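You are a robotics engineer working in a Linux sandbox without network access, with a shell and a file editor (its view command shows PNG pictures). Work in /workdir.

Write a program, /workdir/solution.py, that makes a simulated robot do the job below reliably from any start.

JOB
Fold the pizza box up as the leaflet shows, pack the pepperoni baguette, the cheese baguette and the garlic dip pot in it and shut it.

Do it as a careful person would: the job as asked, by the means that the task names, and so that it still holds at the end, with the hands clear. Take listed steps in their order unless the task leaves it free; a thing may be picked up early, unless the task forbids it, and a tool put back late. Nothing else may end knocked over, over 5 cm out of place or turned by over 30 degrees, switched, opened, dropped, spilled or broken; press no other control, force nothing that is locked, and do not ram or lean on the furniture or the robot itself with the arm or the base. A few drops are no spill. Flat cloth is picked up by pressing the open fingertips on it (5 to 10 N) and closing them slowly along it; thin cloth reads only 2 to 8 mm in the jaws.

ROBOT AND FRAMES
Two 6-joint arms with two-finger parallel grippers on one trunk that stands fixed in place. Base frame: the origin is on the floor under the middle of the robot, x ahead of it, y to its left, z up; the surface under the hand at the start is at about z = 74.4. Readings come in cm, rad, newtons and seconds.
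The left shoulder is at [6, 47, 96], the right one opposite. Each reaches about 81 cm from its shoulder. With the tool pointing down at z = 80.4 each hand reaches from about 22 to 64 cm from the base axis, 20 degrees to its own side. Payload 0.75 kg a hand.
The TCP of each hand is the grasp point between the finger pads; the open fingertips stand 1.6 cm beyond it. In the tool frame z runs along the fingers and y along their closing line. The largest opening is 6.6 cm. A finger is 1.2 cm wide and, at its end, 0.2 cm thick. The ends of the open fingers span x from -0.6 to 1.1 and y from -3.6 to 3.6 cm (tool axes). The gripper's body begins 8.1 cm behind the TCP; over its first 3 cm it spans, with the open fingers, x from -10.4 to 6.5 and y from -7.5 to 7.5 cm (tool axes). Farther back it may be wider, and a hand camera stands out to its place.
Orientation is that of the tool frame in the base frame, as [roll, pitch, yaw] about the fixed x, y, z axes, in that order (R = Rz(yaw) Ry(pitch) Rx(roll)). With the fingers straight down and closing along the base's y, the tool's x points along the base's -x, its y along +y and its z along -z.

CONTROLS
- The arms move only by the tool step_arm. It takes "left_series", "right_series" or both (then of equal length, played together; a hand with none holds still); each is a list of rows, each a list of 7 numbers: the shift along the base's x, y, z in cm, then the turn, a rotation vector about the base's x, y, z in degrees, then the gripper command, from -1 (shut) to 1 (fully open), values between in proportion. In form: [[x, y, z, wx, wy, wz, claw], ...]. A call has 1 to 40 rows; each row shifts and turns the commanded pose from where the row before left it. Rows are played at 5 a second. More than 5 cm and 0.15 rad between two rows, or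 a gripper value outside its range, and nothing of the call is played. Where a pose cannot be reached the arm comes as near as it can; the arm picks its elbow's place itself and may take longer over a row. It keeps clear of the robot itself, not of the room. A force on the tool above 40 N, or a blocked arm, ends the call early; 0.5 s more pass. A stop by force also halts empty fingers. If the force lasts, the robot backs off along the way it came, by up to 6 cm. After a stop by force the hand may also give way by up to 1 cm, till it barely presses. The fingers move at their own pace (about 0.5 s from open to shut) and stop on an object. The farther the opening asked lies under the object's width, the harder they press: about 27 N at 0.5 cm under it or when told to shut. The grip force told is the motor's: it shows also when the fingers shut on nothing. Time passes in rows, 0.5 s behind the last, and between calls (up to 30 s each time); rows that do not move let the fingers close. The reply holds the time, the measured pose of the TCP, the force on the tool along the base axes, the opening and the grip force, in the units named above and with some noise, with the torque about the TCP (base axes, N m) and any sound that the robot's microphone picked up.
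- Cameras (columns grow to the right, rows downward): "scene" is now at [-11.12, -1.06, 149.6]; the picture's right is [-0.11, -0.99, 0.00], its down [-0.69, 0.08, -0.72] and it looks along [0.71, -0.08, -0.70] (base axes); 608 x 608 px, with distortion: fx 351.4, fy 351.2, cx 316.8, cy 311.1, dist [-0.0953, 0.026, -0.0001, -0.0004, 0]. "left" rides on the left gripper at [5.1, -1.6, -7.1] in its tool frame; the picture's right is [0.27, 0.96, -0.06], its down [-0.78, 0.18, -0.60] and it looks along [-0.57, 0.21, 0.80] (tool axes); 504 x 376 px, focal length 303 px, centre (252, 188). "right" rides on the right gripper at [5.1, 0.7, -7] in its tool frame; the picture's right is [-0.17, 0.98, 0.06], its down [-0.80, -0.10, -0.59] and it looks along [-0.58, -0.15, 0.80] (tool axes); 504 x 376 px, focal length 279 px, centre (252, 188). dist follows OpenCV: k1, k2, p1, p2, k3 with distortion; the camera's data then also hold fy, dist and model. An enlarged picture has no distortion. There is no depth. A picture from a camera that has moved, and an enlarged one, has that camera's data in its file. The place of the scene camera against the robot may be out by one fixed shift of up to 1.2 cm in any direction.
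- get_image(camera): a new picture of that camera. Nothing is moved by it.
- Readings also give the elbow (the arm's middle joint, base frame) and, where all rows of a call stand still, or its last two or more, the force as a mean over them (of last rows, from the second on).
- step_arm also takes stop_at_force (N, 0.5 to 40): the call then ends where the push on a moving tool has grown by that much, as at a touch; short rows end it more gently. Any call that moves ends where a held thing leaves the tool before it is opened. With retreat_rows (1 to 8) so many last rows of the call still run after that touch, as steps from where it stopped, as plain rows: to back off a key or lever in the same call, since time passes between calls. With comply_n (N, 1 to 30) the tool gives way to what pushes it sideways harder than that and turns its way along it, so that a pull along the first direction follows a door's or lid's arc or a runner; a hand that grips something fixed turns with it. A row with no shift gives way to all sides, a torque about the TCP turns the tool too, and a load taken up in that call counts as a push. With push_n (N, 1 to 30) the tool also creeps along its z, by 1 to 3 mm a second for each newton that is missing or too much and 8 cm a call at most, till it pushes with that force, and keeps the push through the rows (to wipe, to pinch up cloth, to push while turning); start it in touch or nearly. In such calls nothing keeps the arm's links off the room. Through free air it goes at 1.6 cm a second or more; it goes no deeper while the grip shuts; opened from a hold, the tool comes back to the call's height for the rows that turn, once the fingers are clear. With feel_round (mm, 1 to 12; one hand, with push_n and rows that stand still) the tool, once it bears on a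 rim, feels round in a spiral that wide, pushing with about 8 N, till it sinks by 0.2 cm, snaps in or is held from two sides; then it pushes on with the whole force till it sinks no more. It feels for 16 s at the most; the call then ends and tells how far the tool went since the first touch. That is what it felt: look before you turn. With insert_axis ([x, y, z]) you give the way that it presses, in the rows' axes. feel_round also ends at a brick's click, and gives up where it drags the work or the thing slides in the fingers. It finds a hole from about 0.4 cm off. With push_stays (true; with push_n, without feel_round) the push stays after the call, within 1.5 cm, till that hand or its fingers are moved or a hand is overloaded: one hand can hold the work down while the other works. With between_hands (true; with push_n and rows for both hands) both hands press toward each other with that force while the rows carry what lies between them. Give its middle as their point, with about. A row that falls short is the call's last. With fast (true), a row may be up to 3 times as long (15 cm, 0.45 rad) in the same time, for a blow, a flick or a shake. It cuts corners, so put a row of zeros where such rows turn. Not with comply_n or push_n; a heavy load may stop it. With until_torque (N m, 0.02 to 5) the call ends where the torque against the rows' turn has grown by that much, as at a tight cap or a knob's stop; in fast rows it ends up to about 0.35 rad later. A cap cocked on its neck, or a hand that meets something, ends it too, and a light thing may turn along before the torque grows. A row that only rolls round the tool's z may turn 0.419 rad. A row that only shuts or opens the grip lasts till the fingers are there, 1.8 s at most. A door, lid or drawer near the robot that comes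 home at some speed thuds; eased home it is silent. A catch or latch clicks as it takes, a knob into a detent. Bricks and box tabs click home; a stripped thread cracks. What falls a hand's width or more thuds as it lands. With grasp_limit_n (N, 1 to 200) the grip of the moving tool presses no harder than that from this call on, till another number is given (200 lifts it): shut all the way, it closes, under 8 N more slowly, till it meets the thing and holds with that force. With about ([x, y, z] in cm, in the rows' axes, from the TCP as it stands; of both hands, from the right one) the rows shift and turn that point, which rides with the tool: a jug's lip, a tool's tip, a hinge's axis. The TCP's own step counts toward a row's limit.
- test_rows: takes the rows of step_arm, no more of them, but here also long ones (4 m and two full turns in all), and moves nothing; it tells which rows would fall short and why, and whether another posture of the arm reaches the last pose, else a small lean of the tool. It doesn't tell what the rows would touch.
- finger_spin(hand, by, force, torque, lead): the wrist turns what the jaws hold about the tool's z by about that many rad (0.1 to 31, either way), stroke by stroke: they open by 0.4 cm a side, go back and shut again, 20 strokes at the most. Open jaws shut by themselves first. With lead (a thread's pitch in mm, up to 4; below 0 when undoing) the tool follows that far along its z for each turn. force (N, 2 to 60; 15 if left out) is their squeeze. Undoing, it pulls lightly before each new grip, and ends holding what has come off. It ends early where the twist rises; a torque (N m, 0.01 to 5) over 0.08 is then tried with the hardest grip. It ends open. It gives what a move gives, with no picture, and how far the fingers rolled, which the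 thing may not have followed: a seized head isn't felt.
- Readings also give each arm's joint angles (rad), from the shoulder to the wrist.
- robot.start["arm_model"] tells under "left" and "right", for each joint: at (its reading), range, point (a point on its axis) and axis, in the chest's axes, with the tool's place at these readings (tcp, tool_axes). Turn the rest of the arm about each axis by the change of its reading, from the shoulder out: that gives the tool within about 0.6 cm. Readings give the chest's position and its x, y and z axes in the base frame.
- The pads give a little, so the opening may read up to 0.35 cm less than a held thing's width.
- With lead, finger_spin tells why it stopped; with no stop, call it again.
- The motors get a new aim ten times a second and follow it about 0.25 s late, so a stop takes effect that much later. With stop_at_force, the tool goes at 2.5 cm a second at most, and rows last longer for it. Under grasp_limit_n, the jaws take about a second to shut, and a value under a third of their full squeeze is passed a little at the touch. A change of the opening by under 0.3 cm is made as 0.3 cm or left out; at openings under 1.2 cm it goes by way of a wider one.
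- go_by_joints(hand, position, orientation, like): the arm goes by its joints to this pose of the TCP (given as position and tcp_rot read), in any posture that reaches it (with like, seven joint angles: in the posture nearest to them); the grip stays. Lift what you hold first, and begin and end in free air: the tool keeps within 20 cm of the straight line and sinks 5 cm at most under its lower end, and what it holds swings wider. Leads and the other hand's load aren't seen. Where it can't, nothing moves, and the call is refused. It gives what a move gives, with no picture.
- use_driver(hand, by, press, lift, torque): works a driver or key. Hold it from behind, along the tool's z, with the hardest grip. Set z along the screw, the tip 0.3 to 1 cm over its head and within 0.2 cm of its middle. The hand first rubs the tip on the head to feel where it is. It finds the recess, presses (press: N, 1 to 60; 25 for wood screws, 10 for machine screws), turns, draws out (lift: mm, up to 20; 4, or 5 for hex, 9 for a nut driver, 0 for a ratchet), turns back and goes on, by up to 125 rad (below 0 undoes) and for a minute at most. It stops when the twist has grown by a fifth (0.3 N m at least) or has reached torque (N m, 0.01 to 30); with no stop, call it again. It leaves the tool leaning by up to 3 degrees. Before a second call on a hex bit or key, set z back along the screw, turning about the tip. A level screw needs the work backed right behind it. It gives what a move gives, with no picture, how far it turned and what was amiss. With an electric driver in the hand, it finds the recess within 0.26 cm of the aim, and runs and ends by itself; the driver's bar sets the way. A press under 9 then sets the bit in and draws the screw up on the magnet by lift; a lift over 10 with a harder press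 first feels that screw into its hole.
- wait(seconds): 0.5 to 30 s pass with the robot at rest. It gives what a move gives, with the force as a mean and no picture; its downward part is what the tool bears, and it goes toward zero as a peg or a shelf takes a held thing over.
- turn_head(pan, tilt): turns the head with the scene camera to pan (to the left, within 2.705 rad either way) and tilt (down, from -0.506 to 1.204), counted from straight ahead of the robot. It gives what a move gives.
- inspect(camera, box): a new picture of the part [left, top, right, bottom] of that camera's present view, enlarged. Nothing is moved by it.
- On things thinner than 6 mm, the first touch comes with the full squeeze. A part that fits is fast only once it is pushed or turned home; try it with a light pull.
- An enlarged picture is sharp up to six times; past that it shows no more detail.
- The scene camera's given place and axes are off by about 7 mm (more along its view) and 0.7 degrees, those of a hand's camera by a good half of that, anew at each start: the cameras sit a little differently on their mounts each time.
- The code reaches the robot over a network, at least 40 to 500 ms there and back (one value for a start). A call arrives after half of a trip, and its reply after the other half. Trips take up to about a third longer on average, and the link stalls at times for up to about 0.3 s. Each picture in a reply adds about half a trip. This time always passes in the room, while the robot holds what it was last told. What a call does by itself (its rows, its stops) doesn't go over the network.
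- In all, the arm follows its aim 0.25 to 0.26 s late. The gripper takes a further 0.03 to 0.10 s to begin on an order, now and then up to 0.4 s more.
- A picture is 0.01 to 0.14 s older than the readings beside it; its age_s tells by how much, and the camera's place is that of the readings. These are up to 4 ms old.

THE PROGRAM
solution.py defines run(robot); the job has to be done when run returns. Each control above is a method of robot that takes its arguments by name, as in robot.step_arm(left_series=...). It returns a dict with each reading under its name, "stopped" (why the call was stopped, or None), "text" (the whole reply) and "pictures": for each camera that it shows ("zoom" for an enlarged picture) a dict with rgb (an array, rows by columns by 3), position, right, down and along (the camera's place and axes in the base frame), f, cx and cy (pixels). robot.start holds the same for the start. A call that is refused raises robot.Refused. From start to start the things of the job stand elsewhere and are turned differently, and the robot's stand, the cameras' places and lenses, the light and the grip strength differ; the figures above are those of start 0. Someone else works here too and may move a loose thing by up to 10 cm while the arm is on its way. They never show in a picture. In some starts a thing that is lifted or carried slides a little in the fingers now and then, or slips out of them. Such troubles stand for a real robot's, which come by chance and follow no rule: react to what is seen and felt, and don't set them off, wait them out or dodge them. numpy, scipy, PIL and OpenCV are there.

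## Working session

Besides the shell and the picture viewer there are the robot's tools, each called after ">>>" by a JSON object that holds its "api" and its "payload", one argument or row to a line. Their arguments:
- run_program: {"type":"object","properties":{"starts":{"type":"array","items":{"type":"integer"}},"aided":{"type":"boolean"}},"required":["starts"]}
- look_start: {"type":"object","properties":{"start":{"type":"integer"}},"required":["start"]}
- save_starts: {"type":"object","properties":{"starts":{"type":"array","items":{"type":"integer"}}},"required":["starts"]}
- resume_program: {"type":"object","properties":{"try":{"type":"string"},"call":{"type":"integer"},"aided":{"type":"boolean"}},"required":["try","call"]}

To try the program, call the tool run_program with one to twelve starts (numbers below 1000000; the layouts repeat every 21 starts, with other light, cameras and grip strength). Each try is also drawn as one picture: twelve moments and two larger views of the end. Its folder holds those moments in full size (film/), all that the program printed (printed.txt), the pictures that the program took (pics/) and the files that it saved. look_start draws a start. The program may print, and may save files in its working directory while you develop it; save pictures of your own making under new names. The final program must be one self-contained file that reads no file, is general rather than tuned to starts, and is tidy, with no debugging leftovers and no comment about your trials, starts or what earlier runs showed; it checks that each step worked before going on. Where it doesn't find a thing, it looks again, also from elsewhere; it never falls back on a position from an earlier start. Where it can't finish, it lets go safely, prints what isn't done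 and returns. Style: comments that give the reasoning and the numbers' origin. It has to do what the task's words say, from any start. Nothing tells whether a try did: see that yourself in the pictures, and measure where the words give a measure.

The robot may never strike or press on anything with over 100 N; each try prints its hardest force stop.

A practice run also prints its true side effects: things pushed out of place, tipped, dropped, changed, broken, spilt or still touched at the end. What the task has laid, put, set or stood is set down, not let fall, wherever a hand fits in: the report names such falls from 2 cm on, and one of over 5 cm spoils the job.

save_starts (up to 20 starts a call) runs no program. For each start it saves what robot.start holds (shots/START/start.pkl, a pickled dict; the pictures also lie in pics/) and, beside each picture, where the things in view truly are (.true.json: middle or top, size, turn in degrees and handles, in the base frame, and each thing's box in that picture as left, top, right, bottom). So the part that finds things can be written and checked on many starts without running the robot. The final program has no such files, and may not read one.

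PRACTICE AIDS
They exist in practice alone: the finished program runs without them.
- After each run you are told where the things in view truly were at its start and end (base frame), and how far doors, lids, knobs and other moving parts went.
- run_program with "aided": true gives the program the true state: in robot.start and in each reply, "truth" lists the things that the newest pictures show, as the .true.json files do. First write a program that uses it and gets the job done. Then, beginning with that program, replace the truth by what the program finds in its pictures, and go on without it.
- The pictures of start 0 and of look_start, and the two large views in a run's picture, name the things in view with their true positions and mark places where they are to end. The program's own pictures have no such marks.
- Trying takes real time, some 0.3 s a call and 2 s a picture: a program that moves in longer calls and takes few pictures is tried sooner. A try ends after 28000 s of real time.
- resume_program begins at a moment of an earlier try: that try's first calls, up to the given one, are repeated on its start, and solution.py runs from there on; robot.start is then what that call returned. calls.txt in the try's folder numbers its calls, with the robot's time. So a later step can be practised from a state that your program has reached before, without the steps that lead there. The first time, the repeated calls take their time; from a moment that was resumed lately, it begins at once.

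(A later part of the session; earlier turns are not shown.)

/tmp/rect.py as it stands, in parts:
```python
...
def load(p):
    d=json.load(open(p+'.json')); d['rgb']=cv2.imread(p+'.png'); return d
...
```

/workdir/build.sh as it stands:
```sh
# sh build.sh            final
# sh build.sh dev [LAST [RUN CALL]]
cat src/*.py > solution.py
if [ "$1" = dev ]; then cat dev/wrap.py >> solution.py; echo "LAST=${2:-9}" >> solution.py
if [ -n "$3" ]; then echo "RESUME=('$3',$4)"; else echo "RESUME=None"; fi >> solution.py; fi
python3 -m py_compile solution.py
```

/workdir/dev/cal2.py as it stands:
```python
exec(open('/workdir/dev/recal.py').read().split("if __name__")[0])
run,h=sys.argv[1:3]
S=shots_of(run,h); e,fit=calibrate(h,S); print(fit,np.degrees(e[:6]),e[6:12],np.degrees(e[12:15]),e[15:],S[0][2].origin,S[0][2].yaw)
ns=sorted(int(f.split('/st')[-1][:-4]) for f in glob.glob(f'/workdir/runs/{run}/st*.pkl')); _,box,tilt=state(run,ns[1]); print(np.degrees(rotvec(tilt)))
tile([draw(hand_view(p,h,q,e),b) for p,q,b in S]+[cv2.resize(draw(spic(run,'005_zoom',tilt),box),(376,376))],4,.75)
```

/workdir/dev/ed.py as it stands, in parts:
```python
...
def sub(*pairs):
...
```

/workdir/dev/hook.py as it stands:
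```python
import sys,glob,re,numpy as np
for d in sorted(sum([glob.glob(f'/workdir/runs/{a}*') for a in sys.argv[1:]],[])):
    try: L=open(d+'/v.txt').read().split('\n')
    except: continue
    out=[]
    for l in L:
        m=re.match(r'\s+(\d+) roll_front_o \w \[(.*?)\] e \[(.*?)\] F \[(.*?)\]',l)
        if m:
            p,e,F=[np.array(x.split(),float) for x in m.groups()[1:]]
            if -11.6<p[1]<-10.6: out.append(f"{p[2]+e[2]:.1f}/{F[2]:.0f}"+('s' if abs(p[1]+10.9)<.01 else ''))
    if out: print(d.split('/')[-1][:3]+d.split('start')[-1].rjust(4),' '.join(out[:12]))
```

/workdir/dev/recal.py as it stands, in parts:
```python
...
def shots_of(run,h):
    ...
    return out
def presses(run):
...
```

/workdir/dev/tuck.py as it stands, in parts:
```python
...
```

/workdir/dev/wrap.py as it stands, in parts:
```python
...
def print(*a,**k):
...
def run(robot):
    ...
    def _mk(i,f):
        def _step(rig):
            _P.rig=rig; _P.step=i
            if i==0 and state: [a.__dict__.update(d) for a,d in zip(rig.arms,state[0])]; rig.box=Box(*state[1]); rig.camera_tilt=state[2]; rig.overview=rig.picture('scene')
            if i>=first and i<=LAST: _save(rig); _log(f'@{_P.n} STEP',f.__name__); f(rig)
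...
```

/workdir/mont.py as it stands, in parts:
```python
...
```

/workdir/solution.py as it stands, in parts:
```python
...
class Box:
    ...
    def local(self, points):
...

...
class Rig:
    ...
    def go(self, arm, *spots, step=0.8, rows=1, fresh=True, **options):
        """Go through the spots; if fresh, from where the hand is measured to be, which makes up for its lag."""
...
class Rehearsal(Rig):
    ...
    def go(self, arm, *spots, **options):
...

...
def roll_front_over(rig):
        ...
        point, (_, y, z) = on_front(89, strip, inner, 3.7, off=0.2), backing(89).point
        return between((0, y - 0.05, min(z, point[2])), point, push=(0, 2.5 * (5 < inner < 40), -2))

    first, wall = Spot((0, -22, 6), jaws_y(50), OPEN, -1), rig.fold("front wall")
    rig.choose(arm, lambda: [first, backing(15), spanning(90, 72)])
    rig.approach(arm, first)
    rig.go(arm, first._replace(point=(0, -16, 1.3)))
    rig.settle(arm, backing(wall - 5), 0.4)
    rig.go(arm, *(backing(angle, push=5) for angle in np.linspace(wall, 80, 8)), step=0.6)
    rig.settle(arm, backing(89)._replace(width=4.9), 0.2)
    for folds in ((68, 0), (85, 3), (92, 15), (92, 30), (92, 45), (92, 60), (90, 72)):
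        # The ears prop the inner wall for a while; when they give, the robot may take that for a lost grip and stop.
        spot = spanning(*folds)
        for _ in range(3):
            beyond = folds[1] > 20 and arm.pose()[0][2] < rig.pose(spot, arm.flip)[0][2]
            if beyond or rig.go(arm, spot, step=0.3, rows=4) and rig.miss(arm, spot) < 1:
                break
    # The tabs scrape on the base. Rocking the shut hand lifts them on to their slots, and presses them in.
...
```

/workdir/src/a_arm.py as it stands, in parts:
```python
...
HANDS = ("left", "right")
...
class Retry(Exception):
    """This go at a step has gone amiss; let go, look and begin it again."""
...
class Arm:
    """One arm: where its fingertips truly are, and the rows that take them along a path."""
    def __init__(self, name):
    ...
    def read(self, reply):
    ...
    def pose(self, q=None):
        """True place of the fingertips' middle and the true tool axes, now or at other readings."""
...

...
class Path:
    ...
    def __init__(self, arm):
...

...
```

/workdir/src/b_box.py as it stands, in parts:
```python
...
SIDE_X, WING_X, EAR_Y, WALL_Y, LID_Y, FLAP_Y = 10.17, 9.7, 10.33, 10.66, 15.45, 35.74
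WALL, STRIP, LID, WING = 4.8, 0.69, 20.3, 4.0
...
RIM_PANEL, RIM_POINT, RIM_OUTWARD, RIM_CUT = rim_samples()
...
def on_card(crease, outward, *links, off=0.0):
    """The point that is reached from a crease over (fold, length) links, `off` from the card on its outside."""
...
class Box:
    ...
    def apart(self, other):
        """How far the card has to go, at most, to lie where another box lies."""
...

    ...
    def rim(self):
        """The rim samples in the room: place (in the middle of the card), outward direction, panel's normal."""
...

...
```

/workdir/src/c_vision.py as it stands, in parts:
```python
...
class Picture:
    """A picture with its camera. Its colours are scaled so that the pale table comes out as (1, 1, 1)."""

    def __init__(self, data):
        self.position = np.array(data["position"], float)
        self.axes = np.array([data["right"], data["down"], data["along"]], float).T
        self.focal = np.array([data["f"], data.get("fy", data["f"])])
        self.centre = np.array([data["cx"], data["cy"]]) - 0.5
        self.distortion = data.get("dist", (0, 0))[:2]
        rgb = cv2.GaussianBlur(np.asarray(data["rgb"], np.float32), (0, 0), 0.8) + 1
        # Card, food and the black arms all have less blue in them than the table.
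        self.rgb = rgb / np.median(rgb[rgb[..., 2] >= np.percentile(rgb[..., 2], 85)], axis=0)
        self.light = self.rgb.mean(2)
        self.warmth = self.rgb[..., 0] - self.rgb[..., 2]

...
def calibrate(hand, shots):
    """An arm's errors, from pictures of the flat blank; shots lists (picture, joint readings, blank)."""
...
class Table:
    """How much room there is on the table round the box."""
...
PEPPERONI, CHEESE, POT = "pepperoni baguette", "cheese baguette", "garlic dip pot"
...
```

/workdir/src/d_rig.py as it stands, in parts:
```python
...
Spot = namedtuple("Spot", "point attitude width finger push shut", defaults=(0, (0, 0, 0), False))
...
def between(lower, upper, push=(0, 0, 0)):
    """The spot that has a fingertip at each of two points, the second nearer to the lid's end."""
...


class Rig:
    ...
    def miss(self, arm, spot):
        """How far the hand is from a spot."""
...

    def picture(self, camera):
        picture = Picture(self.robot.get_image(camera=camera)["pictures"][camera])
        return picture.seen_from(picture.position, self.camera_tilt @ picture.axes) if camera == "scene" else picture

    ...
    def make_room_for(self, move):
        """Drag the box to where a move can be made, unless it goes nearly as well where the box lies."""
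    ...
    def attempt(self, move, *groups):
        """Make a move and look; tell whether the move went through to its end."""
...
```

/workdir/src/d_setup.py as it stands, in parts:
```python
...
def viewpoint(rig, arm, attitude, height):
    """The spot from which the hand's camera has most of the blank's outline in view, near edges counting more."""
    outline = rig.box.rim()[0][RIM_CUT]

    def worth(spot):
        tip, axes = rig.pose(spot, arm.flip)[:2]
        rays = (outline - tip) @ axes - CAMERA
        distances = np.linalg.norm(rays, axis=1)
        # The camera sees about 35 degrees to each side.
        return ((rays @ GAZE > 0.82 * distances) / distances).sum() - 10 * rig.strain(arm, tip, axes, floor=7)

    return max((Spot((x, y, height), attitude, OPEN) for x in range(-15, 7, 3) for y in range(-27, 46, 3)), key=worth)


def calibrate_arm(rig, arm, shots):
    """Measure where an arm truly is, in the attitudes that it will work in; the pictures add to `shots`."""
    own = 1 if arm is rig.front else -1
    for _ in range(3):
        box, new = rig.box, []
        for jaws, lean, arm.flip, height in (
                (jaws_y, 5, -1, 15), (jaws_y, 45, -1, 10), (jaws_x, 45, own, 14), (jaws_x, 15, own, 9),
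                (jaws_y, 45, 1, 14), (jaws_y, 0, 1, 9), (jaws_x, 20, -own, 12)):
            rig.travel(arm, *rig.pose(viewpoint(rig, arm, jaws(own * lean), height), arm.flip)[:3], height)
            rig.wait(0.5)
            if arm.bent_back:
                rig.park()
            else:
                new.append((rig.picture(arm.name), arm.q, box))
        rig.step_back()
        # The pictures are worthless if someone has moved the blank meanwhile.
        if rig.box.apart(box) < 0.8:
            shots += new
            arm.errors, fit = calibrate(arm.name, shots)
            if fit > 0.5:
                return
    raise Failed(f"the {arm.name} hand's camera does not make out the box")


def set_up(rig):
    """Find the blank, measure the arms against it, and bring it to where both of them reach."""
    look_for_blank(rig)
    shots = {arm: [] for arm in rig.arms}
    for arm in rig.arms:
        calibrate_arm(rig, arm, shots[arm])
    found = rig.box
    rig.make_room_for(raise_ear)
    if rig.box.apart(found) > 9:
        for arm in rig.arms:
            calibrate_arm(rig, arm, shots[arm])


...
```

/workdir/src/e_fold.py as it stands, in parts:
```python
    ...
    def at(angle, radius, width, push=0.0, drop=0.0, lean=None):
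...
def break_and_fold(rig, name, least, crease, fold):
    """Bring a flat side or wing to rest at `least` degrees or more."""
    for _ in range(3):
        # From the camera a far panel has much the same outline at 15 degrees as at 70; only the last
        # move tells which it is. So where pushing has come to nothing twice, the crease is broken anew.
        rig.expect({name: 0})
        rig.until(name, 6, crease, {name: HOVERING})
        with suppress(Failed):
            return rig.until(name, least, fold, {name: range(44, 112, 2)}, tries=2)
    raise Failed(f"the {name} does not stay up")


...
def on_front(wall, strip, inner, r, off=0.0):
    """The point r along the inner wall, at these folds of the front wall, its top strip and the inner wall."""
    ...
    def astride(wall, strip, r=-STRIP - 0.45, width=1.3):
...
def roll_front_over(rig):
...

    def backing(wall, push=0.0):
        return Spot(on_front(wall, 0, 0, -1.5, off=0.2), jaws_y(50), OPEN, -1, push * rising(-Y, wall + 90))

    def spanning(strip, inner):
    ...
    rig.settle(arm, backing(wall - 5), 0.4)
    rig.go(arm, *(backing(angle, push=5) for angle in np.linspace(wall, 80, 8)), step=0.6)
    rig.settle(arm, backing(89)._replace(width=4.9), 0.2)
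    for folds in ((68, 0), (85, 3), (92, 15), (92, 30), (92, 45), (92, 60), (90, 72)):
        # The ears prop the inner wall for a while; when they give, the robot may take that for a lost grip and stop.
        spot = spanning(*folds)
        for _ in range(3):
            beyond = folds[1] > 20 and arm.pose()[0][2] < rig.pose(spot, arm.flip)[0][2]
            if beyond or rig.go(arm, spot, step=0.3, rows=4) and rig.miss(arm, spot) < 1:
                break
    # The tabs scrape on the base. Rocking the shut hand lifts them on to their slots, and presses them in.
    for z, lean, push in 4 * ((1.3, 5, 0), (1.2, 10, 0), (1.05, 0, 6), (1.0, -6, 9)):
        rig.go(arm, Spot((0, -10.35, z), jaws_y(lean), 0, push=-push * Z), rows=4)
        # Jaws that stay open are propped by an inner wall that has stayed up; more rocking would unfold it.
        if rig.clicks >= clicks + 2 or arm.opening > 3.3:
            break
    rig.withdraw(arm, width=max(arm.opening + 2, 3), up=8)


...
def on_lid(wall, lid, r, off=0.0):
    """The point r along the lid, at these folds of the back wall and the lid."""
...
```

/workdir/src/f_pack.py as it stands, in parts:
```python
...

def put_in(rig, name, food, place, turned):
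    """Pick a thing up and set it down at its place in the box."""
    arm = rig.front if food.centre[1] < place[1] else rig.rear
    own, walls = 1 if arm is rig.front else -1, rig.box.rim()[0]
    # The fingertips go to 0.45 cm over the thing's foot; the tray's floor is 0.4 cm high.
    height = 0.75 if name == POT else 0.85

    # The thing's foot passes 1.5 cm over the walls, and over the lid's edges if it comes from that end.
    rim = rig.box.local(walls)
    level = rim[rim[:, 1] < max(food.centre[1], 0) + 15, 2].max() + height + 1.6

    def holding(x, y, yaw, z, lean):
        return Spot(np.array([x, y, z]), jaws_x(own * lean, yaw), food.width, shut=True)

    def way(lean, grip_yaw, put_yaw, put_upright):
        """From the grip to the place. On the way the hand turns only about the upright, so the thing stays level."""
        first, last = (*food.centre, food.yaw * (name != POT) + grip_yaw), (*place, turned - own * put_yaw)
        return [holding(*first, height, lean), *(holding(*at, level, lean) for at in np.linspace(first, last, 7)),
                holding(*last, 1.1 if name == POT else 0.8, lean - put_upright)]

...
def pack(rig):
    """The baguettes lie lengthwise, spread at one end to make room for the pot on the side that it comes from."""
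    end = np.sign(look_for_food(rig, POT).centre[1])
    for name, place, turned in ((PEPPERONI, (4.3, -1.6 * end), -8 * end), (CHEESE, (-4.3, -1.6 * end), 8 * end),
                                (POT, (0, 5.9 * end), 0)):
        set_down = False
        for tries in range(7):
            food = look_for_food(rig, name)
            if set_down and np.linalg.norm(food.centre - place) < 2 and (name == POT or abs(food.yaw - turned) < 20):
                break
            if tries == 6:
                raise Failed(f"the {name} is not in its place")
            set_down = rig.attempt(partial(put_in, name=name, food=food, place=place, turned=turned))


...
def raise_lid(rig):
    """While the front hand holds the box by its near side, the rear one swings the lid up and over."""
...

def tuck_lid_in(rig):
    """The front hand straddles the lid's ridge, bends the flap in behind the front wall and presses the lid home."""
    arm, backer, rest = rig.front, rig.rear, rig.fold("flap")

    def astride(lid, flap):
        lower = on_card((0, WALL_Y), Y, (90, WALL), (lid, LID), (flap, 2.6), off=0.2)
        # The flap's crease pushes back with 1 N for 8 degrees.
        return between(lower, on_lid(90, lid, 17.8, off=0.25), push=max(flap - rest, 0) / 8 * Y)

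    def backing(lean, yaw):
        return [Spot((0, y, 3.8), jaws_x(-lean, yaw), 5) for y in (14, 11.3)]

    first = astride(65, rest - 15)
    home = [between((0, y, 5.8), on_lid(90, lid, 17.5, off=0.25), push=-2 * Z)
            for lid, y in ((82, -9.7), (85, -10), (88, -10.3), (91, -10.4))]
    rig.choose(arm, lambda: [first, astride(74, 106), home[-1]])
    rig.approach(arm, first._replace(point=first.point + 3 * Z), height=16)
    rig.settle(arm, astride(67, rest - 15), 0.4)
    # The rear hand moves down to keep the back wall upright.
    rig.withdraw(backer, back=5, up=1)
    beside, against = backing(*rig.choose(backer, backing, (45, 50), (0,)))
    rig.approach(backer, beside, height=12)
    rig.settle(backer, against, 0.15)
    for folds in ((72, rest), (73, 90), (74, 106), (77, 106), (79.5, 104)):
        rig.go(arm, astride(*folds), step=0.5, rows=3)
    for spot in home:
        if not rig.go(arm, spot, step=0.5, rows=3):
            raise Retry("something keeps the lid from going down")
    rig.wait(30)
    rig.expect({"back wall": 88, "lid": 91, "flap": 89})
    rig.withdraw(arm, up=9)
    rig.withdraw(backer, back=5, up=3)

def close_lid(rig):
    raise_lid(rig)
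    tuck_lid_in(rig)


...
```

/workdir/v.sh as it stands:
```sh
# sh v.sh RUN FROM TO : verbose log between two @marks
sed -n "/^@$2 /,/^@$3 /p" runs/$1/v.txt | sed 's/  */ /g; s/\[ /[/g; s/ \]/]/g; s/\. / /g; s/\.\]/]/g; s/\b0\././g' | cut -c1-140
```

View /tmp/m.png

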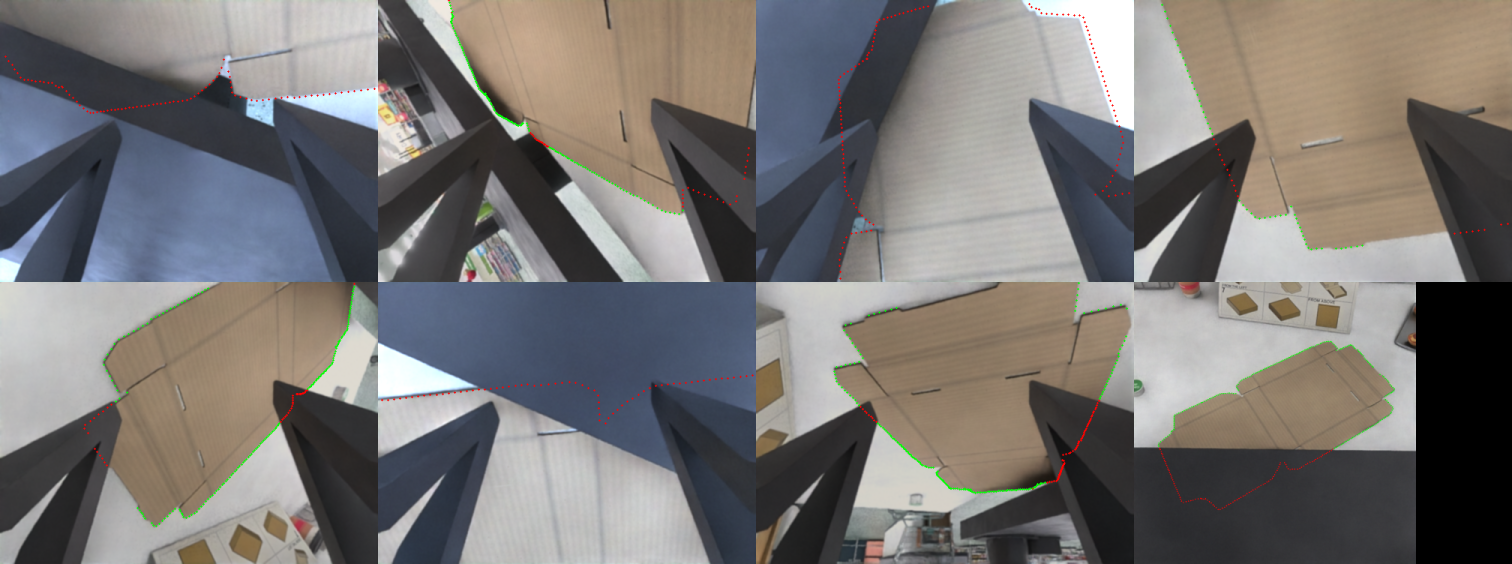

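```bash
cd /workdir; grep "^cal" runs/07[0-8]*/log.txt runs/06[69]*/log.txt | awk '$4<0.92{print $1,$2,$3,$4}' | sed 's/runs.//; s/.log.txt:cal//' | tr '\n' ';'; python3 - <<'E'
import glob,cv2,numpy as np
for run in ['078_start206','070_start108','072_start117','077_start211','076_start200']:
  for h in ('left','right'):
    fs=sorted(glob.glob(f'/workdir/runs/{run}/pics/*_{h}.png'),key=lambda f:int(f.split('/')[-1].split('_')[0]))[1:8]
    o=[]
    for f in fs:
        rgb=cv2.GaussianBlur(cv2.imread(f)[...,::-1].astype('f'),(0,0),.8)
        o.append('%d,%d/%d,%d'%(*np.median(rgb[rgb[...,2]>=np.percentile(rgb[...,2],85)],axis=0)[::2],*np.median(rgb[rgb[...,2]>=np.percentile(rgb[...,2],98)],axis=0)[::2]))
    print(run[-3:],h[0],' '.join(o))
E
```

```text
070_start108 right 7 0.81;070_start112 left 14 0.91;072_start108 right 7 0.81;072_start117 right 7 0.87;072_start117 right 14 0.90;072_start127 left 7 0.85;072_start128 left 7 0.90;078_start206 left 7 0.67;078_start206 right 7 0.80;078_start211 right 7 0.90;066_start118 left 7 0.88;066_start118 right 7 0.88;066_start122 left 7 0.77;066_start122 right 7 0.81;069_start139 left 7 0.87;206 l 166,115/169,164 179,178/194,197 183,180/189,186 138,93/143,142 185,180/200,197 107,111/222,159 194,191/203,200
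206 r 165,126/175,184 211,226/236,253 175,133/248,254 224,236/238,253 229,243/253,254 170,128/210,224 238,253/248,254
108 l 192,180/198,194 187,183/197,206 179,137/186,185 174,157/206,205 185,181/190,187 198,193/206,203 201,198/205,203
108 r 196,130/155,170 187,204/218,234 194,199/200,211 172,150/183,194 197,204/217,232 193,145/193,202 181,190/204,216
117 l 203,212/208,217 199,212/192,235 154,166/212,219 174,187/197,210 198,203/210,219 164,173/215,224 216,224/224,234
117 r 204,217/236,248 204,215/237,249 177,108/214,217 183,118/247,252 218,215/242,246 167,133/227,220 213,214/253,254
211 l 158,155/170,178 186,196/235,253 158,171/185,203 185,196/196,208 201,210/254,254 176,181/207,210 196,207/243,246
211 r 182,98/188,172 197,170/254,236 186,160/193,166 181,146/187,161 200,171/239,196 180,156/188,163 200,171/216,189
200 l 164,148/176,187 155,175/188,189 157,166/169,180 152,162/181,196 177,190/190,205 170,181/186,200 155,164/162,171
200 r 189,141/232,220 187,179/245,229 228,209/254,251 158,139/183,170 201,182/225,210 197,176/216,200 198,182/231,216
```

>>> {"api": "save_starts", "payload": {
  "starts": [105,108,112,114,117,120,121,122,127,128,132,137,139,144,145,146]
}}

```text
shots/105: start.pkl, pics/000_scene.true.json, pics/000_right.true.json, pics/000_left.true.json
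shots/108: start.pkl, pics/000_scene.true.json, pics/000_right.true.json, pics/000_left.true.json
shots/112: start.pkl, pics/000_scene.true.json, pics/000_right.true.json, pics/000_left.true.json
shots/114: start.pkl, pics/000_scene.true.json, pics/000_right.true.json, pics/000_left.true.json
shots/117: start.pkl, pics/000_scene.true.json, pics/000_right.true.json, pics/000_left.true.json
shots/120: start.pkl, pics/000_scene.true.json, pics/000_right.true.json, pics/000_left.true.json
shots/121: start.pkl, pics/000_scene.true.json, pics/000_right.true.json, pics/000_left.true.json
shots/122: start.pkl, pics/000_scene.true.json, pics/000_right.true.json, pics/000_left.true.json
shots/127: start.pkl, pics/000_scene.true.json, pics/000_right.true.json, pics/000_left.true.json
shots/128: start.pkl, pics/000_scene.true.json, pics/000_right.true.json, pics/000_left.true.json
shots/132: start.pkl, pics/000_scene.true.json, pics/000_right.true.json, pics/000_left.true.json
shots/137: start.pkl, pics/000_scene.true.json, pics/000_right.true.json, pics/000_left.true.json
shots/139: start.pkl, pics/000_scene.true.json, pics/000_right.true.json, pics/000_left.true.json
shots/144: start.pkl, pics/000_scene.true.json, pics/000_right.true.json, pics/000_left.true.json
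shots/145: start.pkl, pics/000_scene.true.json, pics/000_right.true.json, pics/000_left.true.json
shots/146: start.pkl, pics/000_scene.true.json, pics/000_right.true.json, pics/000_left.true.json
```

```bash
cd /workdir && cat dev/ed.py && python3 - <<'E'
exec(open('/workdir/dev/ed.py').read())
sub('''    def __init__(self, data):
        self.position = np.array(data["position"], float)''','''    def __init__(self, data, table_percent=15):
        self.position = np.array(data["position"], float)''')
sub('''np.percentile(rgb[..., 2], 85)], axis=0)''','''np.percentile(rgb[..., 2], 100 - table_percent)], axis=0)''')
E
cat > dev/cal3.py <<'E'
exec(open('/workdir/dev/recal.py').read().split("if __name__")[0])
from multiprocessing import Pool
_P=Picture
def job(a):
    global Picture
    run,h=a; P=presses(run); o=[]
    for pc in (15,5,2):
        Picture=lambda d:_P(d,pc)
        A=Arm(h); A.errors,fit=calibrate(h,shots_of(run,h)); r=[]
        for hh,A.q,box,old,sx in P:
            if hh==h: tip,ax=A.pose(); r.append(tip[2]-box.origin[2]-.3-.5*abs(ax[2,0]))
        r=np.array(r); r=r[r<1]; o.append((fit,np.median(r),r.std()))
    return o
if __name__=='__main__':
    runs=[d.split('/')[-1] for a in sys.argv[1:] for d in sorted(glob.glob(f'/workdir/runs/{a}*')) if not d.endswith(('116','118','072_start108'))]
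    J=[(r,h) for r in runs for h in HANDS]
    with Pool(4) as p: R=np.array(p.map(job,J))
    for j,r in zip(J,R):
        if r[0,0]<.93 or abs(r[:,1]).max()>.15: print(j[0][-3:],j[1][0],' | '.join('%.2f %+.2f %.2f'%tuple(x) for x in r))
    print('fit',R[:,:,0].mean(0),R[:,:,0].min(0),'mean',R[:,:,1].mean(0),'sd',R[:,:,1].std(0),'within',R[:,:,2].mean(0))
E
nproc; OMP_NUM_THREADS=1 OPENBLAS_NUM_THREADS=1 timeout 560 python3 dev/cal3.py 066 069 070 072 078
```

```text
import glob
def sub(*pairs):
    for a,b in zip(pairs[::2],pairs[1::2]):
        hits=[(f,open(f).read()) for f in glob.glob('/workdir/src/*.py') if a in open(f).read()]
        if len(hits)!=1 or hits[0][1].count(a)!=1: print('NO UNIQUE MATCH',len(hits),a[:80]); continue
        open(hits[0][0],'w').write(hits[0][1].replace(a,b))
def cut(f,a,b,new):
    f='/workdir/src/'+f; s=open(f).read(); i=s.index(a); j=s.index(b,i) if b else len(s); open(f,'w').write(s[:i]+new+s[j:])
2
114 l 1.00 +0.14 0.06 | 1.00 +0.16 0.05 | 1.00 +0.16 0.06
121 l 1.00 +0.19 0.03 | 1.00 +0.19 0.03 | 1.01 +0.19 0.03
122 l 0.78 +0.03 0.03 | 0.92 +0.03 0.03 | 0.95 +0.03 0.03
122 r 0.81 -0.02 0.06 | 1.03 +0.13 0.05 | 1.04 +0.13 0.05
139 l 0.87 +0.17 0.02 | 0.92 +0.32 0.02 | 0.99 +0.27 0.02
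108 r 0.81 +0.09 0.09 | 0.98 +0.07 0.11 | 0.99 +0.07 0.11
112 l 0.95 +0.16 0.03 | 0.96 +0.17 0.03 | 0.98 +0.18 0.03
117 l 0.99 +0.15 0.03 | 0.99 +0.15 0.03 | 1.00 +0.15 0.03
117 r 0.88 +0.07 0.04 | 1.02 +0.09 0.03 | 1.02 +0.09 0.03
120 l 0.97 +0.22 0.07 | 0.98 +0.25 0.07 | 0.97 +0.25 0.07
127 l 0.85 +0.17 0.02 | 0.85 +0.14 0.02 | 0.87 +0.14 0.02
127 r 0.92 -0.10 0.19 | 0.96 -0.07 0.16 | 0.96 -0.07 0.16
128 l 0.90 +0.06 0.02 | 0.98 +0.04 0.02 | 0.98 +0.04 0.02
206 l 0.67 +0.08 0.06 | 0.79 +0.02 0.03 | 0.80 +0.03 0.03
206 r 0.80 -0.50 0.10 | 0.94 -0.25 0.08 | 0.98 -0.16 0.09
211 l 0.94 +0.15 0.02 | 0.99 +0.16 0.02 | 0.99 +0.15 0.02
211 r 0.91 +0.10 0.19 | 0.93 +0.14 0.13 | 0.94 +0.14 0.14
fit [0.95 0.98 0.98] [0.67 0.79 0.8 ] mean [0.05 0.07 0.07] sd [0.12 0.1  0.09] within [0.06 0.05 0.05]
```

```bash
cd /workdir && grep "^@" runs/078_start210/v.txt | grep -E "put_in|shut" | cut -c1-100; sh v.sh 078_start210 633 656; python3 - <<'E'
for r in ['076_start200','077_start211','078_start211']:
    L=[l.split() for l in open(f'/workdir/runs/{r}/calls.txt')]; seg=[]; n=0; w=0; t0=0
    for l in L:
        t=float(l[1])
        if l[3]=='step_arm': n+=1
        elif l[3]=='wait' and t-t0>25: w+=1
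        elif l[3]=='inspect':
            if n>5: seg.append(f'{n}{"w"*w}')
            n=w=0
        t0=t
    print(r,' '.join(seg))
E
```

```text
@579 t=1355 put_in pepperoni baguette (array([  5.1, -40.1]), -11, 5.6)  -8.0
@607 t=1398 put_in cheese baguette (array([ -6.5, -35.2]), -19, 5.5)  8.0
@633 t=1439 put_in cheese baguette (array([ -6. , -35.3]), -19, 5.4)  8.0
@656 t=1474 put_in cheese baguette (array([ -5.9, -35.3]), -19, 5.5)  8.0
@681 t=1512 put_in cheese baguette (array([ -5.7, -35.3]), -18, 5.5)  8.0
@712 t=1554 put_in garlic dip pot (array([-1.3, 54.1]), -61, 4.4)  0
@737 STEP shut
@633 t=1439 put_in cheese baguette (array([-6 , -35.3]), -19, 5.4) 8.0
 chose put_in r [0, 0, 0, 0] -1 strain .0
 638 put_in r [-5.7 -35 4.4] e [-.1 -.1 0] F [1 0 4] w6.5
 640 put_in r [-5.7 -35 3.2] e [-0 -0 -0] F [1 0 4] w6.5
 641 put_in r [-5.7 -35 .8] e [-0 -0 0] F [2 0 5] w6.5
 644 put_in r [-5.7 -35 7.5] e [.4 -.2 .1] F [0 0 -8] w2.7
 # Letting go and looking again: the cheese baguette did not come along.
 = [41.1 -14.9] -2 p696
@656 t=1474 put_in cheese baguette (array([-5.9, -35.3]), -19, 5.5) 8.0
076_start200 11 10 15 16 17 20 13 15w 6 16 15 14 19w 16w 19 19 19 19 13 13 15 19w 38 19 15 17 15 17 16 15 16 16 7 8 6 6 7 47ww
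077_start211 17 10 16 17 20 15w 6 15 16w 19 19 19 19 13 13 14 15 19w 41 15 17 16 15 16 15 15 16 15 7 7 8 6 7 6 47ww
078_start211 17 10 16 17 20 16w 6 16 16w 19 19 19 19 13 15 15 19w 25 15 14 17 14 15 16 16 16 15 7 6 9 7 7 7 46ww
```

```bash
cd /workdir && ls runs/078_start210/pics/*right.png | sort -V | tail -8 | tr '\n' ' '; python3 mont.py 4 0.7 $(ls runs/078_start210/pics/*right.png | sort -V | tail -8); python3 - <<'E'
import json,glob
for t in json.load(open('/workdir/shots/210/pics/000_scene.true.json')):
    if any(k in t['name'] for k in ('tray','baguette','pot')): print({k:v for k,v in t.items() if k not in('box',)})
E
sh v.sh 078_start210 607 633; sh v.sh 078_start210 656 712
```

```text
runs/078_start210/pics/651_right.png runs/078_start210/pics/655_right.png runs/078_start210/pics/678_right.png runs/078_start210/pics/682_right.png runs/078_start210/pics/701_right.png runs/078_start210/pics/705_right.png runs/078_start210/pics/727_right.png runs/078_start210/pics/731_right.png @607 t=1398 put_in cheese baguette (array([-6.5, -35.2]), -19, 5.5) 8.0
 chose put_in r [0, 0, 0, 0] -1 strain .0
 612 put_in r [-6.3 -35.1 4.4] e [-.2 0 -.1] F [2 -1 4] w6.5
 614 put_in r [-6.3 -35.1 3.2] e [-.1 .1 -0] F [-2 0 5] w6.5
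 615 put_in r [-6.3 -35.1 .8] e [-0 -0 .2] F [-3 0 15] w6.5
 616 put_in r [-6.3 -35.1 .8] e [0 -0 .2] F [-13 1 29] w6.6
 617 put_in r [-6.3 -35.1 .8] e [.2 -0 -.3] F [-9 -1 10] w6.5
 620 put_in r [-6.3 -35.1 7.5] e [0 .1 -.1] F [0 0 -8] w3.1
 # Letting go and looking again: the cheese baguette did not come along.
 = [41.1 -14.9] -2 p673
@633 t=1439 put_in cheese baguette (array([-6 , -35.3]), -19, 5.4) 8.0
@656 t=1474 put_in cheese baguette (array([-5.9, -35.3]), -19, 5.5) 8.0
 chose put_in r [0, 0, 0, 0] -1 strain .0
 661 put_in r [-5.6 -35 4.4] e [-.1 .1 0] F [1 0 4] w6.6
 663 put_in r [-5.6 -35 3.2] e [-.2 .1 -.1] F [-6 1 3] w6.6
 664 put_in r [-5.6 -35 3.2] e [.2 -.1 -0] F [0 0 -6] w6.6
 665 put_in r [-5.6 -35 3.2] e [0 .1 .2] F [8 0 -8] w6.6
 666 put_in r [-5.6 -35 .8] e [-.1 -0 -.1] F [1 0 4] w6.6
 669 put_in r [-5.6 -35 7.5] e [.3 -.1 .1] F [0 1 -8] w2.8
 # Letting go and looking again: the cheese baguette did not come along.
 = [41.1 -14.9] -2 p722
@681 t=1512 put_in cheese baguette (array([-5.7, -35.3]), -18, 5.5) 8.0
 chose put_in r [0, 0, 0, 0] -1 strain .0
 686 put_in r [-5.5 -35.2 4.4] e [-.1 .1 -.1] F [1 0 4] w6.6
 688 put_in r [-5.5 -35.2 3.2] e [-.2 0 -.1] F [-1 0 4] w6.6
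 689 put_in r [-5.5 -35.2 3.2] e [.2 -.1 .2] F [9 -1 -5] w6.6
 690 put_in r [-5.5 -35.2 3.2] e [-.1 0 -.1] F [0 0 3] w6.6
 691 put_in r [-5.5 -35.2 .8] e [0 0 -0] F [1 0 4] w6.6
 694 put_in r [-5.5 -35.2 7.5] e [.3 -0 .2] F [0 0 -9] w4.6
 696 put_in r [-4.3 -1.6 7.5] e [0 -.3 -.6] F [-7 -7 0] w4.6
 699 put_in r [-4.3 -1.6 2.8] e [-.2 -.1 .1] F [0 0 3] w4.6
 700 put_in r [-4.3 -1.6 2.8] e [.1 0 -.1] F [-6 -7 2] w4.6
 702 put_in r [-4.3 -1.6 .8] e [-.1 -0 .1] F [1 1 3] w4.6
 = [41.1 -14.9] -2 p750
@712 t=1554 put_in garlic dip pot (array([-1.3, 54.1]), -61, 4.4) 0Traceback (most recent call last):
  File "<stdin>", line 3, in <module>
  File "<stdin>", line 3, in <genexpr>
TypeError: string indices must be integers, not 'str'
```

View /tmp/m.png

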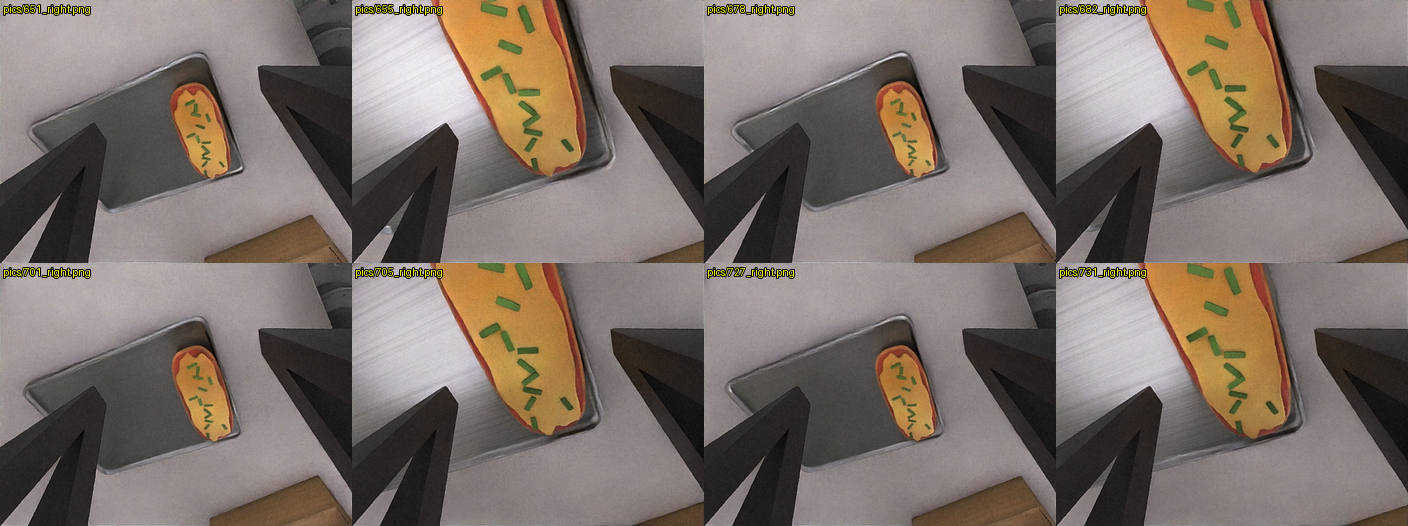

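```bash
cd /workdir; python3 - <<'E'
exec(open('/workdir/dev/ed.py').read())
sub('''    """A picture with its camera. Its colours are scaled so that the pale table comes out as (1, 1, 1)."""
''','''    """A picture with its camera. The pale table, which fills at least so many percent of it, comes out as (1, 1, 1)."""
''')
sub('''    def picture(self, camera):
        picture = Picture(self.robot.get_image(camera=camera)["pictures"][camera])''','''    def picture(self, camera, **options):
        picture = Picture(self.robot.get_image(camera=camera)["pictures"][camera], **options)''')
sub('''    outline = rig.box.rim()[0][RIM_CUT]

    def worth''','''    outline = rig.box.rim()[0][RIM_CUT]
    # An edge shows only against the table: not over the floor, nor under the deck.
    outline = outline[rig.table.at(outline)[1] > 1]

    def worth''')
sub('''        box, new = rig.box, []
''','''        box, new = rig.box, []
        rig.table = Table(rig.picture("scene"), box)
''')
sub('''                new.append((rig.picture(arm.name), arm.q, box))''','''                # From so near, card and fingers fill nearly all of the picture.
                new.append((rig.picture(arm.name, table_percent=2), arm.q, box))''')
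sub('''    rig.make_room_for(raise_ear)
    if rig.box.apart(found) > 9:''','''    rig.make_room_for(crease_near_side)
    if rig.box.apart(found) > 9:''')
# roll-over
sub('''    def backing(wall, push=0.0):
        return Spot(on_front(wall, 0, 0, -1.5, off=0.2),''','''    def backing(wall, push=0.0):
        """The fingertip keeps 1 cm under the wall's upper crease, in whose notch it would catch."""
        return Spot(on_front(wall, 0, 0, -STRIP - 1, off=0.2),''')
sub('''rig.miss(arm, spot) < 1:
                break
''','''rig.miss(arm, spot) < 1:
                break
        else:
            # The whole way down is 2.4 cm.
            if arm.pose()[0][2] - rig.pose(spot, arm.flip)[0][2] > 2.4:
                raise Retry("the inner wall does not go down")
''')
# tuck
sub('''def tuck_lid_in(rig):''','''def tuck_lid_in(rig, bend):''')
sub('''[first, astride(74, 106), home[-1]]''','''[first, astride(74, bend), home[-1]]''')
sub('''(74, 106), (77, 106), (79.5, 104)):''','''(74, bend - 2), (77, bend), (79.5, bend)):''')
sub('''def close_lid(rig):
    raise_lid(rig)
    tuck_lid_in(rig)
''','''def close_lid(rig, bend=109):
    """Bent to 109 degrees, the flap's edge passes 1 cm behind the front wall."""
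    raise_lid(rig)
    tuck_lid_in(rig, bend)
''')
sub('''    for _ in range(3):
        rig.attempt(close_lid, {"back wall": range(0, 91, 8), "lid": range(3, 92, 8)})
        # A lid whose flap has not gone in springs open by 25 degrees or more.''','''    for move in (close_lid, partial(close_lid, bend=118), partial(close_lid, bend=126)):
        rig.attempt(move, {"back wall": range(0, 91, 8), "lid": range(3, 92, 8)})
        # A flap that stands on the front wall keeps the lid 11 degrees open; else it springs open by 25 or more.''')
# shallow grip
sub('''def put_in(rig, name, food, place, turned):''','''def put_in(rig, name, food, place, turned, shallow):''')
sub('''    # The fingertips go to 0.45 cm over the thing's foot; the tray's floor is 0.4 cm high.
    height = 0.75 if name == POT else 0.85
''','''    # The fingertips go to 0.45 cm over the thing's foot. The tray's floor is 0.4 cm high, and its rim 1.1.
    height = 0.75 if name == POT else 1.25 if shallow else 0.85
''')
sub('''1.1 if name == POT else 0.8, lean - put_upright)''','''height + (0.35 if name == POT else -0.05), lean - put_upright)''')
sub('''            set_down = rig.attempt(partial(put_in, name=name, food=food, place=place, turned=turned))''','''            # A deep grip on a baguette that lies along the tray's rim takes the rim too, and loses both.
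            set_down = rig.attempt(partial(put_in, name=name, food=food, place=place, turned=turned, shallow=tries % 2))''')
E
python3 - <<'E'
exec(open('/workdir/dev/load.py').read())
for lid,fl in ((74,106),(79.5,104),(74,107),(77,109),(79.5,109),(79.5,118),(79.5,126)):
    lo=on_card((0, WALL_Y), Y, (90, WALL), (lid, LID), (fl, 2.6), off=0.2); s=between(lo,on_lid(90,lid,17.8,off=.25))
    print(lid,fl,lo,'edge',on_card((0, WALL_Y), Y, (90, WALL), (lid, LID), (fl, 4), off=0.15),'w %.1f lean %.0f'%(s.width,np.degrees(np.arctan2(s.attitude[2,1],s.attitude[1,1]))))
for f in ((68, 0), (85, 3), (92, 15), (92, 30), (92, 45), (92, 60), (90, 72)):
    p=on_front(89,*f,3.7,off=.2); b=on_front(89,0,0,-STRIP-1,off=.2); s=between((0,b[1]-.05,min(b[2],p[2])),p); print(f,s.point,'mid z %.1f w %.1f lean %.0f'%((s.point[2]+p[2])/2,s.width,np.degrees(np.arctan2(s.attitude[2,1],s.attitude[1,1]))))
E
grep -n "STEP pack" runs/078_start210/log.txt
```

```text
74 106 [ 0.   -9.05  7.95] edge [ 0.   -9.    6.55] w 3.4 lean 39
79.5 104 [ 0.   -9.34  6.04] edge [ 0.   -9.21  4.65] w 3.5 lean 43
74 107 [ 0.   -9.01  7.94] edge [ 0.   -8.93  6.54] w 3.4 lean 39
77 109 [ 0.   -9.05  6.91] edge [ 0.   -8.85  5.52] w 3.3 lean 43
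79.5 109 [ 0.   -9.11  6.05] edge [ 0.   -8.86  4.67] w 3.3 lean 46
79.5 118 [ 0.   -8.71  6.11] edge [ 0.   -8.24  4.79] w 3.0 lean 51
79.5 126 [ 0.   -8.36  6.22] edge [ 0.   -7.71  4.97] w 2.7 lean 55
(68, 0) [  0.   -10.98   3.95] mid z 5.4 w 5.1 lean 35
(85, 3) [  0.   -10.98   3.95] mid z 4.7 w 4.8 lean 18
(92, 15) [  0.   -10.98   3.95] mid z 4.0 w 4.5 lean 2
(92, 30) [  0.   -10.98   3.2 ] mid z 3.2 w 4.2 lean 0
(92, 45) [  0.   -10.98   2.41] mid z 2.4 w 3.6 lean 0
(92, 60) [  0.   -10.98   1.8 ] mid z 1.8 w 2.9 lean 0
(90, 72) [  0.   -10.98   1.53] mid z 1.5 w 2.3 lean 0
61:@573 STEP pack
```

```bash
cd /workdir && python3 - <<'E'
exec(open('/workdir/dev/ed.py').read())
sub('''    def backing(wall, push=0.0):
        """The fingertip keeps 1 cm under the wall's upper crease, in whose notch it would catch."""
        return Spot(on_front(wall, 0, 0, -STRIP - 1, off=0.2),''','''    def backing(wall, below=0.9, push=0.0):
        """The fingertip keeps below the wall's upper crease, in whose notch it would catch."""
        return Spot(on_front(wall, 0, 0, -STRIP - below, off=0.2),''')
sub('''    rig.go(arm, *(backing(angle, push=5) for angle in np.linspace(wall, 80, 8)), step=0.6)
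''','''    # The jaws are quicker than the arm, so the fingertip rises by up to 0.6 cm as they close in.
    rig.go(arm, *(backing(*at, push=5) for at in np.linspace((wall, 0.9), (80, 1.5), 8)), step=0.6)
''')
sub('''        else:
            # The whole way down is 2.4 cm.
            if arm.pose()[0][2] - rig.pose(spot, arm.flip)[0][2] > 2.4:
                raise Retry("the inner wall does not go down")
''','''    if rig.box.local(arm.pose()[0])[2] > WALL - 1:
        raise Retry("the inner wall does not go down")
''')
E
sh build.sh dev 9 078_start210 573; sed -i 's/shallow=tries % 2/shallow=1/' solution.py
```

```text
(no output)
```

>>> {"api": "resume_program", "payload": {
  "try": "078_start210",
  "call": 573,
  "aided": true
}}

```text
start 210: the program ran to its end; ended at 1357 s after 5 calls; force stops 1, the hardest at 40 N; side effects: none; picture: runs/081_start210/film.png
truly, at the start (base frame, cm): pizza box middle [41.9, -10.1, 74.5], turned -8.0 degrees; pepperoni baguette middle [44.8, -55.5, 75.6], turned -104.0 degrees; pizza box inside top [41.9, -10.0, 74.7], turned -8.0 degrees; cheese baguette middle [33.3, -50.2, 75.6], turned -112.0 degrees; garlic dip pot middle [41.2, 39.2, 75.5], turned -126.0 degrees; pizza box inner wall middle [39.3, -28.5, 74.5], turned to 0.0 degrees (shut 90.0, open 0.0); pizza box wall top middle [39.7, -25.8, 74.5], turned to 0.0 degrees (shut 90.0, open 0.0); pizza box left front ear middle [27.6, -21.6, 74.5], turned to -0.0 degrees (shut 90.0, open 0.0); pizza box front wall middle [40.1, -23.1, 74.5], turned to -0.0 degrees (shut 90.0, open 0.0); pizza box left back ear middle [31.2, 4.5, 74.5], turned to 0.0 degrees (shut 90.0, open 0.0); pizza box back wall middle [43.6, 2.8, 74.5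], turned to -0.0 degrees (shut 90.0, open 0.0); pizza box left side middle [29.4, -8.4, 74.5], turned to 0.0 degrees (shut 90.0, open 0.0); pizza box left lid wing middle [33.9, 17.1, 74.5], turned to 0.0 degrees (shut 90.0, open 0.0); pizza box lid middle [45.3, 15.2, 74.5], turned to 0.0 degrees (shut 90.0, open 0.0); pizza box right front ear middle [52.5, -25.0, 74.5], turned to -0.0 degrees (shut 90.0, open 0.0); baking tray middle [40.0, -52.2, 74.9], turned 73.0 degrees
truly, at the end (base frame, cm): pizza box middle [40.9, -15.1, 74.5], turned -2.0 degrees; pepperoni baguette middle [44.8, -55.5, 75.6], turned -104.0 degrees; pizza box inside top [40.9, -14.9, 74.7], turned -2.0 degrees; cheese baguette middle [33.3, -50.2, 75.6], turned -112.0 degrees; garlic dip pot middle [41.2, 39.2, 75.5], turned -126.0 degrees; baking tray middle [40.0, -52.2, 74.9], turned 73.0 degrees; pizza box wall top middle [40.6, -25.4, 79.4], turned to 83.1 degrees (shut 90.0, open 0.0); pizza box front wall middle [40.5, -25.7, 77.0], turned to 89.5 degrees (shut 90.0, open 0.0); pizza box inner wall middle [40.6, -25.0, 77.1], turned to 96.0 degrees (shut 90.0, open 0.0); pizza box lid flap middle [41.9, 20.7, 81.1], turned to 65.1 degrees (shut 90.0, open 0.0)
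truly, parts that move: pizza box inner wall turns from 90 (shut) to 0 (open) degrees: 0 at the start, 0 to 109.4 on the way, 96 at the end; pizza box wall top turns from 90 (shut) to 0 (open) degrees: 0 at the start, 0 to 101.5 on the way, 83.1 at the end; pizza box left front ear turns from 90 (shut) to 0 (open) degrees: -0 at the start, -8.8 to 172 on the way, 89.6 at the end; pizza box front wall turns from 90 (shut) to 0 (open) degrees: -0 at the start, -1.9 to 90.8 on the way, 89.5 at the end; pizza box left back ear turns from 90 (shut) to 0 (open) degrees: 0 at the start, -8.8 to 172 on the way, 90.8 at the end; pizza box back wall turns from 90 (shut) to 0 (open) degrees: -0 at the start, -0 to 44.8 on the way, 12.4 at the end; pizza box left side turns from 90 (shut) to 0 (open) degrees: 0 at the start, 0 to 138.7 on the way, 91.3 at the end; pizza box left lid wing turns from 90 (shut) to 0 (open) degrees: 0 at the start, 0 to 162.2 on the way, 96.4 at the end
```

```bash
cd /workdir && tail -8 runs/081_start210/log.txt | cut -c1-160; ls runs | tail -6
```

```text
    end = np.sign(look_for_food(rig, POT).centre[1])
                  ~~~~~~~~~~~~~^^^^^^^^^^
  File "solution.py", line 1530, in look_for_food
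    if rig.table.at(rig.box.place((*food.centre, 0)))[1] > -2]
       ^^^^^^^^^^^^
AttributeError: 'NoneType' object has no attribute 'at'

END 578 t=1357 feR=90 fw=90 top=83 in=96 flap=65
077_start211
077_start212
078_start206
078_start210
078_start211
081_start210
```

```bash
cd /workdir && sed -i "s/rig.overview=rig.picture('scene')$/rig.overview=rig.picture('scene'); rig.table=Table(rig.overview,rig.box)/" dev/wrap.py && sh build.sh dev 9 078_start210 573; sed -i 's/shallow=tries % 2/shallow=1/' solution.py; grep -c "rig.table=Table" solution.py
```

```text
1
```

>>> {"api": "resume_program", "payload": {
  "try": "078_start210",
  "call": 573,
  "aided": true
}}

```text
start 210: the program ran to its end; ended at 1648 s after 148 calls; force stops 0; side effects: none; picture: runs/082_start210/film.png
truly, at the start (base frame, cm): pizza box middle [41.9, -10.1, 74.5], turned -8.0 degrees; pepperoni baguette middle [44.8, -55.5, 75.6], turned -104.0 degrees; pizza box inside top [41.9, -10.0, 74.7], turned -8.0 degrees; cheese baguette middle [33.3, -50.2, 75.6], turned -112.0 degrees; garlic dip pot middle [41.2, 39.2, 75.5], turned -126.0 degrees; pizza box inner wall middle [39.3, -28.5, 74.5], turned to 0.0 degrees (shut 90.0, open 0.0); pizza box wall top middle [39.7, -25.8, 74.5], turned to 0.0 degrees (shut 90.0, open 0.0); pizza box left front ear middle [27.6, -21.6, 74.5], turned to -0.0 degrees (shut 90.0, open 0.0); pizza box front wall middle [40.1, -23.1, 74.5], turned to -0.0 degrees (shut 90.0, open 0.0); pizza box left back ear middle [31.2, 4.5, 74.5], turned to 0.0 degrees (shut 90.0, open 0.0); pizza box back wall middle [43.6, 2.8, 74.5], turned to -0.0 degrees (shut 90.0, open 0.0); pizza box left side middle [29.4, -8.4, 74.5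], turned to 0.0 degrees (shut 90.0, open 0.0); pizza box left lid wing middle [33.9, 17.1, 74.5], turned to 0.0 degrees (shut 90.0, open 0.0); pizza box lid middle [45.3, 15.2, 74.5], turned to 0.0 degrees (shut 90.0, open 0.0); pizza box right front ear middle [52.5, -25.0, 74.5], turned to -0.0 degrees (shut 90.0, open 0.0); baking tray middle [40.0, -52.2, 74.9], turned 73.0 degrees
truly, at the end (base frame, cm): pizza box middle [40.7, -15.1, 74.5], turned -2.0 degrees; garlic dip pot middle [41.4, -9.4, 75.8], turned -110.0 degrees; baking tray middle [40.0, -52.2, 74.9], turned 73.0 degrees; pizza box wall top middle [40.2, -25.5, 79.4], turned to 83.1 degrees (shut 90.0, open 0.0); pizza box front wall middle [40.2, -25.8, 77.0], turned to 89.4 degrees (shut 90.0, open 0.0); pizza box inner wall middle [40.3, -25.1, 77.1], turned to 96.0 degrees (shut 90.0, open 0.0); pizza box lid flap middle [40.3, -24.6, 76.9], turned to 86.0 degrees (shut 90.0, open 0.0)
truly, parts that move: pizza box inner wall turns from 90 (shut) to 0 (open) degrees: 0 at the start, 0 to 96 on the way, 96 at the end; pizza box wall top turns from 90 (shut) to 0 (open) degrees: 0 at the start, 0 to 83.1 on the way, 83.1 at the end; pizza box left front ear turns from 90 (shut) to 0 (open) degrees: -0 at the start, -0 to -0 on the way, -0 at the end; pizza box front wall turns from 90 (shut) to 0 (open) degrees: -0 at the start, -0 to 89.5 on the way, 89.4 at the end; pizza box left back ear turns from 90 (shut) to 0 (open) degrees: 0 at the start, 0 to 94.1 on the way, 89.4 at the end; pizza box back wall turns from 90 (shut) to 0 (open) degrees: -0 at the start, -0 to 90.7 on the way, 87.5 at the end; pizza box left side turns from 90 (shut) to 0 (open) degrees: 0 at the start, 0 to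 91.3 on the way, 90.3 at the end; pizza box left lid wing turns from 90 (shut) to 0 (open) degrees: 0 at the start, 0 to 96.4 on the way, 96.2 at the end
```

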